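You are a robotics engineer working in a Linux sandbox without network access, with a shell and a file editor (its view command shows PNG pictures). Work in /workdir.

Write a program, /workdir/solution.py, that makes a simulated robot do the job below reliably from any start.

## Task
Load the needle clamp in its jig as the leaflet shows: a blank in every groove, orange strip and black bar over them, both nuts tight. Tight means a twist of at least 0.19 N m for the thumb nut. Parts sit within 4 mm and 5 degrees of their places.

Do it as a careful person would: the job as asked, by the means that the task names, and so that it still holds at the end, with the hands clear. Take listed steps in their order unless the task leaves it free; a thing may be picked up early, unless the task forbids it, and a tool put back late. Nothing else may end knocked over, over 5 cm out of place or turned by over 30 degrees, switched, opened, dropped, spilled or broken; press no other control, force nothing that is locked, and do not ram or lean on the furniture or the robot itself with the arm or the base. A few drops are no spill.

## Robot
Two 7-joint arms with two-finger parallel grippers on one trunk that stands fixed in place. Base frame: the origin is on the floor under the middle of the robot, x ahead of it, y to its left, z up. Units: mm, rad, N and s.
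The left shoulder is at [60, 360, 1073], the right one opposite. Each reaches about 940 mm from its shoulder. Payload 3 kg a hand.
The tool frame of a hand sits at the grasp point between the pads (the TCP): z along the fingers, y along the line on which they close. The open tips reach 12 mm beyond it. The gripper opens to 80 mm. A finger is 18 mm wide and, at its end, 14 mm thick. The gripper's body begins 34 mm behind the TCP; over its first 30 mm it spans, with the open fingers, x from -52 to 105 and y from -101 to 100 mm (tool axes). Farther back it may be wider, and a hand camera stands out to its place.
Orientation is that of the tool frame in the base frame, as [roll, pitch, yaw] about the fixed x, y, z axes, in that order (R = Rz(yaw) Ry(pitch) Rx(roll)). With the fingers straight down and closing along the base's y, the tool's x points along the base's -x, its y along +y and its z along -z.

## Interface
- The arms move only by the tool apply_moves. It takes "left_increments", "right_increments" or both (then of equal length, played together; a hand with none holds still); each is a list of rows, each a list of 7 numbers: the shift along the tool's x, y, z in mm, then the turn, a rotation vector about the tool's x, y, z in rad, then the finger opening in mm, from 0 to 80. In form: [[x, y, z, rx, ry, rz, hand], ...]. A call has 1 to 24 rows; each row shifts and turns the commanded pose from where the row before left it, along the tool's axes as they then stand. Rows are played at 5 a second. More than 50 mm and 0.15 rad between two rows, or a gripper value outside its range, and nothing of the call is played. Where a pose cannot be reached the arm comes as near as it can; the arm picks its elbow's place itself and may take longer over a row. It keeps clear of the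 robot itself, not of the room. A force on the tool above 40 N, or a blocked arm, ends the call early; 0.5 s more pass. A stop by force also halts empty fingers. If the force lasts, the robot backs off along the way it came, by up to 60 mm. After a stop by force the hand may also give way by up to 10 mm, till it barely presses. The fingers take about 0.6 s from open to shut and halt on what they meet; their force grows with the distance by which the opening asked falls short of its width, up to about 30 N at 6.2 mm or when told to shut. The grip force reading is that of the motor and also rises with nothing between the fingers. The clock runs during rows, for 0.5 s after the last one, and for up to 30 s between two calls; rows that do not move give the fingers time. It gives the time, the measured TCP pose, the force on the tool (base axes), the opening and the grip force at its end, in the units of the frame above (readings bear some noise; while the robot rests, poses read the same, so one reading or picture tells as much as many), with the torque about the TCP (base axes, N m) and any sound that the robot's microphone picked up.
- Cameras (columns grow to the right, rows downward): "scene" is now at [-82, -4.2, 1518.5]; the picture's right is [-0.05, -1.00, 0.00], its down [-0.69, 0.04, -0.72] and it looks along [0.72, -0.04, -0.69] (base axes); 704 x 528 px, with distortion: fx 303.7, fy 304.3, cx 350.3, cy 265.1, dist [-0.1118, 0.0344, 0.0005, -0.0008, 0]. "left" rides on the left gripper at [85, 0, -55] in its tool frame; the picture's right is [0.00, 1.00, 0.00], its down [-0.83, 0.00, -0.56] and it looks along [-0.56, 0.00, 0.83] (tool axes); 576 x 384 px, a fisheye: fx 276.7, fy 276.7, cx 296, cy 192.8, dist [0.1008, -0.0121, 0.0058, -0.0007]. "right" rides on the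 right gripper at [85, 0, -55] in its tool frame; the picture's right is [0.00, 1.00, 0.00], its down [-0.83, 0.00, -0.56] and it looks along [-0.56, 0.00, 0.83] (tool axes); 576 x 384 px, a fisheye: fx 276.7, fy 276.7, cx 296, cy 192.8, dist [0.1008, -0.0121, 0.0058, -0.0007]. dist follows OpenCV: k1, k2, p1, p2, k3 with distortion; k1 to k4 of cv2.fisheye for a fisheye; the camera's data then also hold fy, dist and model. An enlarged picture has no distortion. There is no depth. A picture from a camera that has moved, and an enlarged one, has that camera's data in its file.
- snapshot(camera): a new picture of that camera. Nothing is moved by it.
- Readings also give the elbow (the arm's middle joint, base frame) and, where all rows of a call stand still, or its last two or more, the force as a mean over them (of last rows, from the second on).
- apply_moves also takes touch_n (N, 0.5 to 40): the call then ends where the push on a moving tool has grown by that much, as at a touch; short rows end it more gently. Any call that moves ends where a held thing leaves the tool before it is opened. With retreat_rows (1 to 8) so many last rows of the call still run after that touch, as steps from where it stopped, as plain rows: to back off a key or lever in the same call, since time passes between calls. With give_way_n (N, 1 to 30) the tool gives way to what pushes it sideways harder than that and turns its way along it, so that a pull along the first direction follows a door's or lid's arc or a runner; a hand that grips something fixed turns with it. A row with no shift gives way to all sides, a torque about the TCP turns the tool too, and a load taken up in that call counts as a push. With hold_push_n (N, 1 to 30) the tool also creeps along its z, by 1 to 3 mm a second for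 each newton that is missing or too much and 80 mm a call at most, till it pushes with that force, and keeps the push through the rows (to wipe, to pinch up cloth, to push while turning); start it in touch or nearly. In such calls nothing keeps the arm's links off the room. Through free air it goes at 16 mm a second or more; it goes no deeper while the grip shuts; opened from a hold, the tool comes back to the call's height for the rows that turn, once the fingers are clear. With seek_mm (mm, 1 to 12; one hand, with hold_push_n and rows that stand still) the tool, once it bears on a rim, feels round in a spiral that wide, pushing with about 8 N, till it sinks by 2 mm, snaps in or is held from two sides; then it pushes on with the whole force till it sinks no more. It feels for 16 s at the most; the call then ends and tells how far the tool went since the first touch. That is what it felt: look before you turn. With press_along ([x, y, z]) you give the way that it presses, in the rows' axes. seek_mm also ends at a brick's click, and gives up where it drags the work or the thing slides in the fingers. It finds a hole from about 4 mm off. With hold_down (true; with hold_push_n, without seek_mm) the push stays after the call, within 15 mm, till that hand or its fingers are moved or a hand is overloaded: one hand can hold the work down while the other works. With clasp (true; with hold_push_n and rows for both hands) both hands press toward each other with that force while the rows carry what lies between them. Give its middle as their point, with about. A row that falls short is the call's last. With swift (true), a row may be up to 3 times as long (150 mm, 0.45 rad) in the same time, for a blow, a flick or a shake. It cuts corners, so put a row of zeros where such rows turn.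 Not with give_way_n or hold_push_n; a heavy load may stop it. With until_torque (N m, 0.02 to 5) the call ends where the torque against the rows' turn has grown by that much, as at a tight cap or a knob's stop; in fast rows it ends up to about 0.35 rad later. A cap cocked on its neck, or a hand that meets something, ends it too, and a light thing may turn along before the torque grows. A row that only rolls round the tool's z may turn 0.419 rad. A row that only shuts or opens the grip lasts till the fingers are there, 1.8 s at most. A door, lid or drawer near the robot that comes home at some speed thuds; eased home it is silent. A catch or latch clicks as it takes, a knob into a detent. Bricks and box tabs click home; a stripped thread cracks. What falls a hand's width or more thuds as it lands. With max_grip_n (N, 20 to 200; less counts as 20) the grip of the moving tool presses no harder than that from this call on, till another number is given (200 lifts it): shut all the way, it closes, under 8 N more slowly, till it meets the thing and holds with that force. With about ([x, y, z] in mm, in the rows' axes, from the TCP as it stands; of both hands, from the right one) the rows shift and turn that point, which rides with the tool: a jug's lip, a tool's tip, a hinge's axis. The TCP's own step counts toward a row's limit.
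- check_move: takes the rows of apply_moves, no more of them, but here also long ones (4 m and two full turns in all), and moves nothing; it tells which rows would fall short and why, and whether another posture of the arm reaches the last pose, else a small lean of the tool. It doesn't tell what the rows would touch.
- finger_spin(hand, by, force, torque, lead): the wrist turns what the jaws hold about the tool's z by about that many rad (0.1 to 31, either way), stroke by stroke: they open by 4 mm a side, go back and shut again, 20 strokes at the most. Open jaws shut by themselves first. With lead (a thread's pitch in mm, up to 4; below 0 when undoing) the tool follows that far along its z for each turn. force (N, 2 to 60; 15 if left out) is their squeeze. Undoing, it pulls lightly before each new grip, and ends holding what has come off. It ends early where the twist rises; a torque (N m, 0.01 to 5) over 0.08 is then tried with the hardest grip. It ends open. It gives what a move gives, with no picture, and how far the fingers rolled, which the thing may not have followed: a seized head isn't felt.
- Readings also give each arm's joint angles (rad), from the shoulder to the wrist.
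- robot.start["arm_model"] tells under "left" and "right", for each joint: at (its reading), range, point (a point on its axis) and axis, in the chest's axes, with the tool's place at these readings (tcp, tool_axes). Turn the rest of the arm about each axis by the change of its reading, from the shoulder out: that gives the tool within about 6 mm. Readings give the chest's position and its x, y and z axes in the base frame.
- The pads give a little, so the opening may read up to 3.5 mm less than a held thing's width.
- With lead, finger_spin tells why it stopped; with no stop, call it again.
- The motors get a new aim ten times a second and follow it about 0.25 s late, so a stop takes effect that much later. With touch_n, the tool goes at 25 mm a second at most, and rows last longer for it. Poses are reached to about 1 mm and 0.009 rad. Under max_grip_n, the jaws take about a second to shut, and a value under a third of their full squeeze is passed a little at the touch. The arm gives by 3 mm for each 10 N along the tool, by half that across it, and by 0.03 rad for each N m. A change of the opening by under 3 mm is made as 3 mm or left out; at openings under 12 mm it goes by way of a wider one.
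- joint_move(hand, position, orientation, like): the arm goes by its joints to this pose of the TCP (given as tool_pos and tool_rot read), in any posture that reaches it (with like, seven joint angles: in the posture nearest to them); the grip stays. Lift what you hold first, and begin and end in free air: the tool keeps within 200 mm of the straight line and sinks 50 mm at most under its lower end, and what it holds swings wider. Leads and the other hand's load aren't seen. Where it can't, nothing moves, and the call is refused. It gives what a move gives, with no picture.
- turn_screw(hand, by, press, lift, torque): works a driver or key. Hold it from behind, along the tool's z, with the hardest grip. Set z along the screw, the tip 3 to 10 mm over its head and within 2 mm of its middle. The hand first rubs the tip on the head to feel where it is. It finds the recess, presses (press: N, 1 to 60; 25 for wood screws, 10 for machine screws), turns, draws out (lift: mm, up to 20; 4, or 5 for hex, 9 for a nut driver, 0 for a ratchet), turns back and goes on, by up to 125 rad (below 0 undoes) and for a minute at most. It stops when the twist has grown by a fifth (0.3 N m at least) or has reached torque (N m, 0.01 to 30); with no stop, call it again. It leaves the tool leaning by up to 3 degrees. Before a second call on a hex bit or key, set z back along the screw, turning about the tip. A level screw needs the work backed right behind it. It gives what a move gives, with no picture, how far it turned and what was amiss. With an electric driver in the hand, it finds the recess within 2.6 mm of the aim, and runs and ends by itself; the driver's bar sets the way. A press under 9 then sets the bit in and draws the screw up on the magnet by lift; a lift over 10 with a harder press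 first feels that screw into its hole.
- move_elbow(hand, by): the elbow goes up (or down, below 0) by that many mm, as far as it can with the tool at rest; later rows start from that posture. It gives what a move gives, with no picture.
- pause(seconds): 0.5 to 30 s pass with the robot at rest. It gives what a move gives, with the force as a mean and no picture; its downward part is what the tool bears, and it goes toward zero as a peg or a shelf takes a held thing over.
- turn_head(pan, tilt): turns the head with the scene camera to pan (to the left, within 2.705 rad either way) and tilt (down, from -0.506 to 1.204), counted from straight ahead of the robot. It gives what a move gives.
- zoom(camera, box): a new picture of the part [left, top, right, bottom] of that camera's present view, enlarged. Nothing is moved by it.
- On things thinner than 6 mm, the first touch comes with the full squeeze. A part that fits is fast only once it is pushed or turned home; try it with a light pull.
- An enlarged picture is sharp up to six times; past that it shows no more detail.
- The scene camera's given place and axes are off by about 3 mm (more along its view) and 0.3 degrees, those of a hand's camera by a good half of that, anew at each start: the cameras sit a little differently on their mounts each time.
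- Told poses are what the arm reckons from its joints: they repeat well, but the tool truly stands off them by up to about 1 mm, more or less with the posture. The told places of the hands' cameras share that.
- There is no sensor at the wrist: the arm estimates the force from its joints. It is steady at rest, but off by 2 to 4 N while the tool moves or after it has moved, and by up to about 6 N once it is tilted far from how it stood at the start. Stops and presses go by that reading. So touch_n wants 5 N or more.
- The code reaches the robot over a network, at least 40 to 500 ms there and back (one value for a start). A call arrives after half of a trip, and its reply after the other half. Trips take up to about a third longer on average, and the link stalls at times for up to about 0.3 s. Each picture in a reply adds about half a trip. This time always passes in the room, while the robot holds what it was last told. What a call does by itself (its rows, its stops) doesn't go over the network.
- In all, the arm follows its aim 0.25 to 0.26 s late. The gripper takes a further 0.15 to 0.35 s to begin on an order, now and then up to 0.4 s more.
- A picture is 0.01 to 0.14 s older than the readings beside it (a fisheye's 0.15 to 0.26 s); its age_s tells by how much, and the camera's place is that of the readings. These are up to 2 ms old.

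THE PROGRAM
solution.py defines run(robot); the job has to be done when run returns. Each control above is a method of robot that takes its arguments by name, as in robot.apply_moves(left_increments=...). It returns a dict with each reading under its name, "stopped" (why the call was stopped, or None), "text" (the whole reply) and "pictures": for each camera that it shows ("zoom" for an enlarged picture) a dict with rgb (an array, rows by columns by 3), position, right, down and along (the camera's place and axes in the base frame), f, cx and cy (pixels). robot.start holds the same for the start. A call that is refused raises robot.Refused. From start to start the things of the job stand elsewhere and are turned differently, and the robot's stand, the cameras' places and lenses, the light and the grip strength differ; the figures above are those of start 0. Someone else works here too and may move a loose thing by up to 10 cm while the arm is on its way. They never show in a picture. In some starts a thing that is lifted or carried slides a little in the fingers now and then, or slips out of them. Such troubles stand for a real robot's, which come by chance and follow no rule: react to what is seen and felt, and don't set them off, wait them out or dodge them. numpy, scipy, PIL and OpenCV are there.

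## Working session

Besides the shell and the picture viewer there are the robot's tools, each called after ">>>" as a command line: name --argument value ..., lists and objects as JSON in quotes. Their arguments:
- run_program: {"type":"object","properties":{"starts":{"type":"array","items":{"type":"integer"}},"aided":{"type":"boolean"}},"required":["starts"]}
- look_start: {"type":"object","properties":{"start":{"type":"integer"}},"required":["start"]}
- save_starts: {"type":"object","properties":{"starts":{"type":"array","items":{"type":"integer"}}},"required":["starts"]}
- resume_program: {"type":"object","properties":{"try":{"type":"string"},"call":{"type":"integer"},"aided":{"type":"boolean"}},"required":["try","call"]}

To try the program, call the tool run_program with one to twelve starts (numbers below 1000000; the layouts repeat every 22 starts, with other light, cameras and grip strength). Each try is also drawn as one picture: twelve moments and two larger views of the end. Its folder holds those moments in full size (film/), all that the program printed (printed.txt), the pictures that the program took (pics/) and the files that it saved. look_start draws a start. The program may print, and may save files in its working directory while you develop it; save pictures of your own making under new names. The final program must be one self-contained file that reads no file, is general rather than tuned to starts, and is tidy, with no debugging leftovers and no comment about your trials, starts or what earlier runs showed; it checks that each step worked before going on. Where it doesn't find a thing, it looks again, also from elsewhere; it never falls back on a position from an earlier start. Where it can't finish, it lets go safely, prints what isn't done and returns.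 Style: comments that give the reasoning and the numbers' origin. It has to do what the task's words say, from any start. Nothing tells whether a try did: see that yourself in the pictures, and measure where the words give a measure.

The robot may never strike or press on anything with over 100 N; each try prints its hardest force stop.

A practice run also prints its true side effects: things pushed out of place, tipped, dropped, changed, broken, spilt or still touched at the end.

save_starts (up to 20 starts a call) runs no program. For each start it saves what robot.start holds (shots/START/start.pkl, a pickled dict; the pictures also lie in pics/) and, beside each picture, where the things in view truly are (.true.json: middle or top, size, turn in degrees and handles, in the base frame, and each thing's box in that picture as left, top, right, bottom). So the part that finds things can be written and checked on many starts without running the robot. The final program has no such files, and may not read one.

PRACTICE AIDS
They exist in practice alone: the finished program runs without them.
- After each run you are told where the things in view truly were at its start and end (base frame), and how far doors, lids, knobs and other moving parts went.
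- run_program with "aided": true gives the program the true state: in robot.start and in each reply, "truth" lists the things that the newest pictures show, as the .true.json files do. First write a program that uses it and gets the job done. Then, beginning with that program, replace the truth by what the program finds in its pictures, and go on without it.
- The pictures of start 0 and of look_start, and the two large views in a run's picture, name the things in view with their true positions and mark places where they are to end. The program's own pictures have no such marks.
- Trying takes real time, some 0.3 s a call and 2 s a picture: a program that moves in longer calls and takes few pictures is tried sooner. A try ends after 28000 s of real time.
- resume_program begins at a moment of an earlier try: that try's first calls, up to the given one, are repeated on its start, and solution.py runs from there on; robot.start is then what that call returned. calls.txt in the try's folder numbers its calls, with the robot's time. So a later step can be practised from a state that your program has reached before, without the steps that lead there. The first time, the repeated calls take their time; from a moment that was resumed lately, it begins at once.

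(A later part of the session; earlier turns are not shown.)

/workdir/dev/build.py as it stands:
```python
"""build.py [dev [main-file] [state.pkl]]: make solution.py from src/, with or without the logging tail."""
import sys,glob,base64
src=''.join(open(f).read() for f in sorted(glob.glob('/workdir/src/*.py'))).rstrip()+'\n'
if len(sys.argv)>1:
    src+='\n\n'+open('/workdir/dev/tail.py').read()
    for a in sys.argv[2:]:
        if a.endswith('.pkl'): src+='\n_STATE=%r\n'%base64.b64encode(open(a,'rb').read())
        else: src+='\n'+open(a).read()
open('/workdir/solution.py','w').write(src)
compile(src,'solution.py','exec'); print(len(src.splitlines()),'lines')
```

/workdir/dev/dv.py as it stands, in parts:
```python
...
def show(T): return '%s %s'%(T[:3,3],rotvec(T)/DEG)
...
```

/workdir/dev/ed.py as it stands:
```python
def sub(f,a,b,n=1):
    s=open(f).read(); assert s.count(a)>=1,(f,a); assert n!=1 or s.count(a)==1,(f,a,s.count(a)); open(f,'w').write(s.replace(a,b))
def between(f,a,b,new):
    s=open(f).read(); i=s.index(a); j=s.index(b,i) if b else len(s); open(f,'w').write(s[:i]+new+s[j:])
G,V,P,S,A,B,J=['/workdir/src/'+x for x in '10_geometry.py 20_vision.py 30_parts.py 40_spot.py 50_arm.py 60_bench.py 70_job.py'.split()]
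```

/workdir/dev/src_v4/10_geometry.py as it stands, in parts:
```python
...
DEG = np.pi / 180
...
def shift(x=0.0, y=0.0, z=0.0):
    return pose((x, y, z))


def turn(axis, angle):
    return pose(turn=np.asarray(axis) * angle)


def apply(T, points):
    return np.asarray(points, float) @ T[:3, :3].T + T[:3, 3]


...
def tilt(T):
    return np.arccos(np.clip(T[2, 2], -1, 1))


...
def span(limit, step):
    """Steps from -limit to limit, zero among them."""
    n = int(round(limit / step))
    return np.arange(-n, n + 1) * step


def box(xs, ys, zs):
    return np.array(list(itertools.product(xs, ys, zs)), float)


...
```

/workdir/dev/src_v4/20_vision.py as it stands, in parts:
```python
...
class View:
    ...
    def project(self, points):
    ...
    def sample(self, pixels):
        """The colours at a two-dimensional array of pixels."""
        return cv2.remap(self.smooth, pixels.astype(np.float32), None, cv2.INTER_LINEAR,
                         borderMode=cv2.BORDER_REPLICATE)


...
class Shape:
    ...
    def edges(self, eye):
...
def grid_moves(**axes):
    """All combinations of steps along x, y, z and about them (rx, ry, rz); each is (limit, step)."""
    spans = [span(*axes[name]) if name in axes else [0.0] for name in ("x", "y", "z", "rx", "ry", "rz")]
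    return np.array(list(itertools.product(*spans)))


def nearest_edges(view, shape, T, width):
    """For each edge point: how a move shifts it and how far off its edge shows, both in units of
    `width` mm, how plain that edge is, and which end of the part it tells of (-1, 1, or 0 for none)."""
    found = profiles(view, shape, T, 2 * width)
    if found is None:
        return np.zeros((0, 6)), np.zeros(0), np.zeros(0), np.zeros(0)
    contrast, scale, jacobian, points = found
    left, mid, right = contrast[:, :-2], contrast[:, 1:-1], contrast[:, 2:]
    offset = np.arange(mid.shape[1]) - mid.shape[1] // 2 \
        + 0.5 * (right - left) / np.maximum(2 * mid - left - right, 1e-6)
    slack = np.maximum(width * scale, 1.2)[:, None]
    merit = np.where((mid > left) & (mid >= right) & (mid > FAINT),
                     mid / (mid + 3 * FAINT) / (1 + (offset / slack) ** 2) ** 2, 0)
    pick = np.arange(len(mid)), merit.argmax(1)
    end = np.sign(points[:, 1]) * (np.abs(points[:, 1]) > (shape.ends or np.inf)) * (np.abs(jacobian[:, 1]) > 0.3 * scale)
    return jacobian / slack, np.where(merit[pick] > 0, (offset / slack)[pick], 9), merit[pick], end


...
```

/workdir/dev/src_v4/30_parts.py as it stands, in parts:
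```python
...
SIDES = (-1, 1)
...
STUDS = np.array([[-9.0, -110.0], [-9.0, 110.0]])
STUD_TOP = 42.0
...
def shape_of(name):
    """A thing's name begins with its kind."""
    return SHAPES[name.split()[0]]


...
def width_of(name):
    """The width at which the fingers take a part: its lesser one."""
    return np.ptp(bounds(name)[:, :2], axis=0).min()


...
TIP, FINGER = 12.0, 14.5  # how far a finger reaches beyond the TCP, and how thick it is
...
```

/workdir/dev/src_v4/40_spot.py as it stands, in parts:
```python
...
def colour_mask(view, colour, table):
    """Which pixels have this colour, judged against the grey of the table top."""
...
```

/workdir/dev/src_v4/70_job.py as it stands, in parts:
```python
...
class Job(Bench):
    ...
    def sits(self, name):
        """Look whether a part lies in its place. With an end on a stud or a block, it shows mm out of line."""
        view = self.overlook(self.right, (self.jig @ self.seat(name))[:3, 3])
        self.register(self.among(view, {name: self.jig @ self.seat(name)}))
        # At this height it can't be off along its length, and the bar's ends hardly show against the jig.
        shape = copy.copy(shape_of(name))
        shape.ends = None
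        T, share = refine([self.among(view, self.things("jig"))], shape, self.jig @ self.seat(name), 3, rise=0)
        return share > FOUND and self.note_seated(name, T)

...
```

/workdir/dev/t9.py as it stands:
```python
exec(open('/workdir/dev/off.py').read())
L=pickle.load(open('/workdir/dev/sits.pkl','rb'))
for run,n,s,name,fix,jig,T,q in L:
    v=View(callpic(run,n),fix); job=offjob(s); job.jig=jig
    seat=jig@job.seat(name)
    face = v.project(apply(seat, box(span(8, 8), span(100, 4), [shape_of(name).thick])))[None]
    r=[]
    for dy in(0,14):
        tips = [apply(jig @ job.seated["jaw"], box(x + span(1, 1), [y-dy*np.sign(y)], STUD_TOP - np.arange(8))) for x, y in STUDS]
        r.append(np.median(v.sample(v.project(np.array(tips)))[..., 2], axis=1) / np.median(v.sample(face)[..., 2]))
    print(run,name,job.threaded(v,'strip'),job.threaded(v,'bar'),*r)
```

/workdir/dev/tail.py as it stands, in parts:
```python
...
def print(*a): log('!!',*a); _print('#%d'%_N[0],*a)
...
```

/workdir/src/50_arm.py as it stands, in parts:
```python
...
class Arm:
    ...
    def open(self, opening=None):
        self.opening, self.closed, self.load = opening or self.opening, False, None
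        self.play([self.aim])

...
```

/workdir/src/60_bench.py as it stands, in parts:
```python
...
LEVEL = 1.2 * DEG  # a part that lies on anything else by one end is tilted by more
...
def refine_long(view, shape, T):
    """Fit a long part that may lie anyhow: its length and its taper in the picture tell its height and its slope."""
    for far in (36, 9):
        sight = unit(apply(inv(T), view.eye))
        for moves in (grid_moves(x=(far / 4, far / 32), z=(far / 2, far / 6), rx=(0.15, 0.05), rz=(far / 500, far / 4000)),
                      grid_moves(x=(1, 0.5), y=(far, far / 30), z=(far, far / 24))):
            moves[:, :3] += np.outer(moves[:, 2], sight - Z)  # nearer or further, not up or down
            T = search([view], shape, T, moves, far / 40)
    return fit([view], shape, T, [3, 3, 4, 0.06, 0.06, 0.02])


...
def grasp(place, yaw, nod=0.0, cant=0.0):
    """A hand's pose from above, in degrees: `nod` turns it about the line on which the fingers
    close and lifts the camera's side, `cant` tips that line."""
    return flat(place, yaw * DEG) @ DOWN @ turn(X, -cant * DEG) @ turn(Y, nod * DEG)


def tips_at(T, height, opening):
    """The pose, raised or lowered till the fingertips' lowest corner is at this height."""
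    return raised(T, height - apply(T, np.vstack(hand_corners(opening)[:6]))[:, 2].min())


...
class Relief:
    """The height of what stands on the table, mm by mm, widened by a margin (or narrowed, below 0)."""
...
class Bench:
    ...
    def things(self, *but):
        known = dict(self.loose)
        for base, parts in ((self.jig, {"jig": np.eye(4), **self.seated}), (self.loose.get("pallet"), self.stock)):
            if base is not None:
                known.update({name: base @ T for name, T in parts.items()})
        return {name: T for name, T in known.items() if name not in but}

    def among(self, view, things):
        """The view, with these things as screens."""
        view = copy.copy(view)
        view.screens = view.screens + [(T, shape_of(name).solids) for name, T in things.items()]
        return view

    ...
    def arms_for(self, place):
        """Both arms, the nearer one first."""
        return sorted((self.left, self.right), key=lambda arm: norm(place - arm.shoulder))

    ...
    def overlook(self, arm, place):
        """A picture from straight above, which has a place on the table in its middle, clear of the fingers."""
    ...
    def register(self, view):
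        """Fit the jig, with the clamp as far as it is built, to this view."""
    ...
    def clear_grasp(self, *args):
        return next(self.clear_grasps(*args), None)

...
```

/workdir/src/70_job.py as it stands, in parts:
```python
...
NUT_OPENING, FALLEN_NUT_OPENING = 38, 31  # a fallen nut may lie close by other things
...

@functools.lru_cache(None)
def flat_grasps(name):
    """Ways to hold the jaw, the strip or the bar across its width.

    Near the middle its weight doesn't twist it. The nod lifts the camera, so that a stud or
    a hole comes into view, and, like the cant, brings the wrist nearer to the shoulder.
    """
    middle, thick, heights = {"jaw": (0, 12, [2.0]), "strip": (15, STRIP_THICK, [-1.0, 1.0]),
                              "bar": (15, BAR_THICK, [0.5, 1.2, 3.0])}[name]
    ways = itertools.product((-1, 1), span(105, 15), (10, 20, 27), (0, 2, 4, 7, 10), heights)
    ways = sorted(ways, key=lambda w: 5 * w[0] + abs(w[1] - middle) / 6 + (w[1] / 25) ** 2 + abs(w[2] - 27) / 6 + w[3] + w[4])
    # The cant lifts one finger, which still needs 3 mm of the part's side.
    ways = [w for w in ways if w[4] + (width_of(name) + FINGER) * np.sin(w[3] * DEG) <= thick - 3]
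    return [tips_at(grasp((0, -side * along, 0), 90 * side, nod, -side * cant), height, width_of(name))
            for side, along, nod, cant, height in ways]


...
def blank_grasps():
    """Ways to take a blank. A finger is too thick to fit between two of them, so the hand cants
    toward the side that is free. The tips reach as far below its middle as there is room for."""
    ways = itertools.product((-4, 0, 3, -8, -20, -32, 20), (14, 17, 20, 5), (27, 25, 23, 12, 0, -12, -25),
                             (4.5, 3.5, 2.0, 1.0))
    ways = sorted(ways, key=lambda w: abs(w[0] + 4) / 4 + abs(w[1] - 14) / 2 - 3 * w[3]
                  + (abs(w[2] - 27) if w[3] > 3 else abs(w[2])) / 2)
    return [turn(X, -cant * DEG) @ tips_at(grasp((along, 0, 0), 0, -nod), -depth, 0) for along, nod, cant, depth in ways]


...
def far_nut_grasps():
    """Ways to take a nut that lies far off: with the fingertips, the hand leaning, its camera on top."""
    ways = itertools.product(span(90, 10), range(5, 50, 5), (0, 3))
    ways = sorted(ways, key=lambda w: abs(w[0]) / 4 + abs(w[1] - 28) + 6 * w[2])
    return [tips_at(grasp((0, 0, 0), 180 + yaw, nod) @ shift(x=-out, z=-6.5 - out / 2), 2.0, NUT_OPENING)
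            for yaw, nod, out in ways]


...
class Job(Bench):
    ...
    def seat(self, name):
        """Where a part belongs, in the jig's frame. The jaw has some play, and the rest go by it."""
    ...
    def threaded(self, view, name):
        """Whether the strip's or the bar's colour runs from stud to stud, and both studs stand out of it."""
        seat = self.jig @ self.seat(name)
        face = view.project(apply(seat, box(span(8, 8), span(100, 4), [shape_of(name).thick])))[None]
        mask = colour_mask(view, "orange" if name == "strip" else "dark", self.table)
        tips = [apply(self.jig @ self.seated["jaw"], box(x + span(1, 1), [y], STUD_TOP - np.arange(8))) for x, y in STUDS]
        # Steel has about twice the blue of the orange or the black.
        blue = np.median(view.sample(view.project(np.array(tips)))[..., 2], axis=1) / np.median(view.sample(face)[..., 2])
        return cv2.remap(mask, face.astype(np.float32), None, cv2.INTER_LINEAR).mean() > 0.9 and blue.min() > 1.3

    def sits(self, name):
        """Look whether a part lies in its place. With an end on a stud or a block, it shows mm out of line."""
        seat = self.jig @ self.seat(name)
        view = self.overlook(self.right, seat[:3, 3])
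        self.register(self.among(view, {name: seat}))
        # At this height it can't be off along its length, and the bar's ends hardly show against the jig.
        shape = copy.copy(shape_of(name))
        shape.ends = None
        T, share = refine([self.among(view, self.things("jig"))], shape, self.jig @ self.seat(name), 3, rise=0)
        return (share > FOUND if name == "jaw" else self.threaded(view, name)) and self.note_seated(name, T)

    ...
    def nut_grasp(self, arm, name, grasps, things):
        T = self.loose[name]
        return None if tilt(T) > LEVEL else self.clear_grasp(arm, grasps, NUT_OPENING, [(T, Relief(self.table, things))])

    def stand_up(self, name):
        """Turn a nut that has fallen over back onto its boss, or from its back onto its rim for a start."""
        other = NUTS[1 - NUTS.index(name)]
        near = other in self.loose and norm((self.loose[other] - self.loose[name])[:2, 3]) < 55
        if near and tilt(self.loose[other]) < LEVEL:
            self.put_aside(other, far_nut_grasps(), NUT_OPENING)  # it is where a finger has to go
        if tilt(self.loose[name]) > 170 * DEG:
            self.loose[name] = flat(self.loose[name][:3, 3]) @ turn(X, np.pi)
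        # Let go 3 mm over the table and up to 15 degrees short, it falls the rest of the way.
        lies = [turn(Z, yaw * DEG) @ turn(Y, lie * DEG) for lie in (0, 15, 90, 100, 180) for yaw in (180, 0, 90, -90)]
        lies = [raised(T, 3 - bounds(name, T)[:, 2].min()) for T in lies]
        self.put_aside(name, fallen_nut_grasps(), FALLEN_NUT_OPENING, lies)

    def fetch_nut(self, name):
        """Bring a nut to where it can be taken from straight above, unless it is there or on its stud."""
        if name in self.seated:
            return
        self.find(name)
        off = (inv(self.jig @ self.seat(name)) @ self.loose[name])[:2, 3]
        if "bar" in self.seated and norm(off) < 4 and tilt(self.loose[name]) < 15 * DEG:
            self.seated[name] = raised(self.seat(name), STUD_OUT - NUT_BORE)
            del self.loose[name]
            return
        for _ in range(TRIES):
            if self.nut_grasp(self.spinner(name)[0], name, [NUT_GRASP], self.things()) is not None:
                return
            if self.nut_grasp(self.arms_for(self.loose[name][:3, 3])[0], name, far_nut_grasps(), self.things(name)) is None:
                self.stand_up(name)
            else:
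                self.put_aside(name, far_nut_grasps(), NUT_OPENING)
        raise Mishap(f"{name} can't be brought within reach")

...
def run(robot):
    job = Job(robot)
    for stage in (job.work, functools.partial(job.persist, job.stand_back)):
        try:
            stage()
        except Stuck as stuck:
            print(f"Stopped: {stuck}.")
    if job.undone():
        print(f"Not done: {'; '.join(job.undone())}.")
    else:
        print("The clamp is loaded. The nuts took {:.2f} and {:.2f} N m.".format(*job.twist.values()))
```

```bash
cd /workdir && cp -r src dev/src_v5 && python - <<'EOF'
exec(open('dev/ed.py').read())
s=open(G).read()
open(G,'w').write('''"""Load the needle clamp in its jig, in the leaflet's order.

The grooved jaw goes into the jig's pocket with its red stop at the back, a blank into each of
its ten grooves, the orange strip and then the black bar over its two studs, and a thumb nut
onto each stud, which is turned tight.

Things are spotted by their colour in the hands' cameras and placed by fitting their edges.
Each is looked at again just before it is taken, and in its place after it is let go. A step
that goes wrong raises Mishap and is begun anew from what the pictures then show.
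"""

'''+s)
sub(V,'''    end = np.sign(points[:, 1]) * (np.abs(points[:, 1]) > (shape.ends or np.inf)) * (np.abs(jacobian[:, 1]) > 0.3 * scale)
''','''    crosswise = np.abs(jacobian[:, 1]) > 0.3 * scale
    end = np.sign(points[:, 1]) * (np.abs(points[:, 1]) > (shape.ends or np.inf)) * crosswise
''')
sub(B,'''        for moves in (grid_moves(x=(far / 4, far / 32), z=(far / 2, far / 6), rx=(0.15, 0.05), rz=(far / 500, far / 4000)),
                      grid_moves(x=(1, 0.5), y=(far, far / 30), z=(far, far / 24))):
''','''        across = grid_moves(x=(far / 4, far / 32), z=(far / 2, far / 6), rx=(0.15, 0.05), rz=(far / 500, far / 4000))
        along = grid_moves(x=(1, 0.5), y=(far, far / 30), z=(far, far / 24))
        for moves in (across, along):
''')
between(J,'    ways = itertools.product((-1, 1), span(105, 15)','\n\n@functools.lru_cache(None)\ndef blank_grasps','''
    def cost(side, along, nod, cant, height):
        return 5 * side + abs(along - middle) / 6 + (along / 25) ** 2 + abs(nod - 27) / 6 + cant + height

    # Held further than 45 mm from its middle, it may sag, and its far end is out of sight.
    ways = itertools.product(SIDES, span(105, 15), (10, 20, 27), (0, 2, 4, 7, 10), heights)
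    return [tips_at(grasp((0, -side * along, 0), 90 * side, nod, -side * cant), height, width_of(name))
            for side, along, nod, cant, height in sorted(ways, key=lambda way: cost(*way))
            # The cant lifts one finger, which still needs 3 mm of the part's side.
            if height + (width_of(name) + FINGER) * np.sin(cant * DEG) <= thick - 3]
'''.replace("    # Held further than 45 mm from its middle, it may sag, and its far end is out of sight.\n",""))
between(J,'    ways = itertools.product((-4, 0, 3, -8','\n\n@functools.lru_cache(None)\ndef far_nut','''    def cost(along, nod, cant, depth):
        return abs(along + 4) / 4 + abs(nod - 14) / 2 + abs(cant - (27 if depth > 3 else 0)) / 2 - 3 * depth

    ways = itertools.product((-4, 0, 3, -8, -20, -32, 20), (14, 17, 20, 5), (27, 25, 23, 12, 0, -12, -25),
                             (4.5, 3.5, 2.0, 1.0))
    return [turn(X, -cant * DEG) @ tips_at(grasp((along, 0, 0), 0, -nod), -depth, 0)
            for along, nod, cant, depth in sorted(ways, key=lambda way: cost(*way))]
''')
between(J,'    ways = itertools.product(span(90, 10), range','\n\n@functools.lru_cache(None)\ndef fallen','''    def cost(yaw, nod, out):
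        return abs(yaw) / 4 + abs(nod - 28) + 6 * out

    ways = itertools.product(span(90, 10), range(5, 50, 5), (0, 3))
    return [tips_at(grasp((0, 0, 0), 180 + yaw, nod) @ shift(x=-out, z=-6.5 - out / 2), 2.0, NUT_OPENING)
            for yaw, nod, out in sorted(ways, key=lambda way: cost(*way))]
''')
between(J,'''        seat = self.jig @ self.seat(name)
        face =''','    def sits(self','''        face = apply(self.jig @ self.seat(name), box(span(8, 8), span(100, 4), [shape_of(name).thick]))
        tips = [box(x + span(1, 1), [y], STUD_TOP - np.arange(8)) for x, y in STUDS]
        face, tips = view.project(face[None]), view.project(apply(self.jig @ self.seated["jaw"], tips))
        mask = colour_mask(view, "orange" if name == "strip" else "dark", self.table)
        # Steel has about twice the blue of the orange or the black.
        blue = np.median(view.sample(tips)[..., 2], axis=1) / np.median(view.sample(face)[..., 2])
        return cv2.remap(mask, face.astype(np.float32), None, cv2.INTER_LINEAR).mean() > 0.9 and blue.min() > 1.3

''')
sub(J,'''        seat = self.jig @ self.seat(name)
        view = self.overlook(self.right, seat[:3, 3])
        self.register(self.among(view, {name: seat}))
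''','''        view = self.overlook(self.right, (self.jig @ self.seat(name))[:3, 3])
        self.register(self.among(view, {name: self.jig @ self.seat(name)}))
''')
sub(J,'''        T = self.loose[name]
        return None if tilt(T) > LEVEL else self.clear_grasp(arm, grasps, NUT_OPENING, [(T, Relief(self.table, things))])
''','''        """The first of these grasps for an upright nut that is clear of the things, or None."""
        if tilt(self.loose[name]) > LEVEL:
            return None
        return self.clear_grasp(arm, grasps, NUT_OPENING, [(self.loose[name], Relief(self.table, things))])
''')
sub(J,'''            if self.nut_grasp(self.arms_for(self.loose[name][:3, 3])[0], name, far_nut_grasps(), self.things(name)) is None:
''','''            arm = self.arms_for(self.loose[name][:3, 3])[0]
            if self.nut_grasp(arm, name, far_nut_grasps(), self.things(name)) is None:
''')
sub(J,'''        """Turn a nut that has fallen over back onto its boss, or from its back onto its rim for a start."""''',
'''        """Fetch a nut that has fallen, and turn it as far toward standing on its boss as one grasp allows."""''')
sub(J,'''        except Stuck as stuck:
            print(f"Stopped: {stuck}.")''','''        except Exception as trouble:  # whatever has ended the work, the hands still let go and stand back
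            print(f"Stopped: {trouble}.")''')
EOF
sed -n 1,60p src/70_job.py; awk 'length>120 {print FILENAME":"FNR": "$0}' src/*.py; python dev/t9.py | awk '{print $2,$3,$4}' | sort | uniq -c
python - <<'EOF'
import glob,numpy as np
def load(d):
    g={}; exec(''.join(open(f).read() for f in sorted(glob.glob(d+'/*.py'))),g); return g
a,b=load('/workdir/dev/src_v5'),load('/workdir/src')
for f,args in (('flat_grasps',('jaw',)),('flat_grasps',('strip',)),('flat_grasps',('bar',)),('blank_grasps',()),('far_nut_grasps',())):
    x,y=np.array(a[f](*args)),np.array(b[f](*args)); print(f,args,x.shape==y.shape and np.allclose(x,y))
EOF
```

```text
# ---------------------------------------------------------------------------
# Grasps, in the frame of the part, each list with the best first.
# ---------------------------------------------------------------------------

NUT_OPENING, FALLEN_NUT_OPENING = 38, 31  # a fallen nut may lie close by other things
BLANK_OPENING, BLANK_RELEASE = 10, 7


def flat_opening(name):
    return round(width_of(name) + 11)


@functools.lru_cache(None)
def flat_grasps(name):
    """Ways to hold the jaw, the strip or the bar across its width.

    Near the middle its weight doesn't twist it. The nod lifts the camera, so that a stud or
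    a hole comes into view, and, like the cant, brings the wrist nearer to the shoulder.
    """
    middle, thick, heights = {"jaw": (0, 12, [2.0]), "strip": (15, STRIP_THICK, [-1.0, 1.0]),
                              "bar": (15, BAR_THICK, [0.5, 1.2, 3.0])}[name]

    def cost(side, along, nod, cant, height):
        return 5 * side + abs(along - middle) / 6 + (along / 25) ** 2 + abs(nod - 27) / 6 + cant + height

    ways = itertools.product(SIDES, span(105, 15), (10, 20, 27), (0, 2, 4, 7, 10), heights)
    return [tips_at(grasp((0, -side * along, 0), 90 * side, nod, -side * cant), height, width_of(name))
            for side, along, nod, cant, height in sorted(ways, key=lambda way: cost(*way))
            # The cant lifts one finger, which still needs 3 mm of the part's side.
            if height + (width_of(name) + FINGER) * np.sin(cant * DEG) <= thick - 3]


@functools.lru_cache(None)
def blank_grasps():
    """Ways to take a blank. A finger is too thick to fit between two of them, so the hand cants
    toward the side that is free. The tips reach as far below its middle as there is room for."""
    def cost(along, nod, cant, depth):
        return abs(along + 4) / 4 + abs(nod - 14) / 2 + abs(cant - (27 if depth > 3 else 0)) / 2 - 3 * depth

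    ways = itertools.product((-4, 0, 3, -8, -20, -32, 20), (14, 17, 20, 5), (27, 25, 23, 12, 0, -12, -25),
                             (4.5, 3.5, 2.0, 1.0))
    return [turn(X, -cant * DEG) @ tips_at(grasp((along, 0, 0), 0, -nod), -depth, 0)
            for along, nod, cant, depth in sorted(ways, key=lambda way: cost(*way))]


@functools.lru_cache(None)
def far_nut_grasps():
    """Ways to take a nut that lies far off: with the fingertips, the hand leaning, its camera on top."""
    def cost(yaw, nod, out):
        return abs(yaw) / 4 + abs(nod - 28) + 6 * out

    ways = itertools.product(span(90, 10), range(5, 50, 5), (0, 3))
    return [tips_at(grasp((0, 0, 0), 180 + yaw, nod) @ shift(x=-out, z=-6.5 - out / 2), 2.0, NUT_OPENING)
            for yaw, nod, out in sorted(ways, key=lambda way: cost(*way))]


@functools.lru_cache(None)
def fallen_nut_grasps():
    """Ways to take a nut across its wheel from any side. The hand can lean 50 degrees one way and 35 the other."""
    ways = itertools.product((8, 5, 11), ((0, 6.5), (5, 8), (-5, 8), (0, 9.5)), sorted(span(90, 15), key=abs),
     12 bar False True
     11 strip True False
flat_grasps ('jaw',) True
flat_grasps ('strip',) True
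flat_grasps ('bar',) True
blank_grasps () True
far_nut_grasps () True
```

```bash
cd /workdir && python dev/build.py dev
```

```text
1994 lines
```

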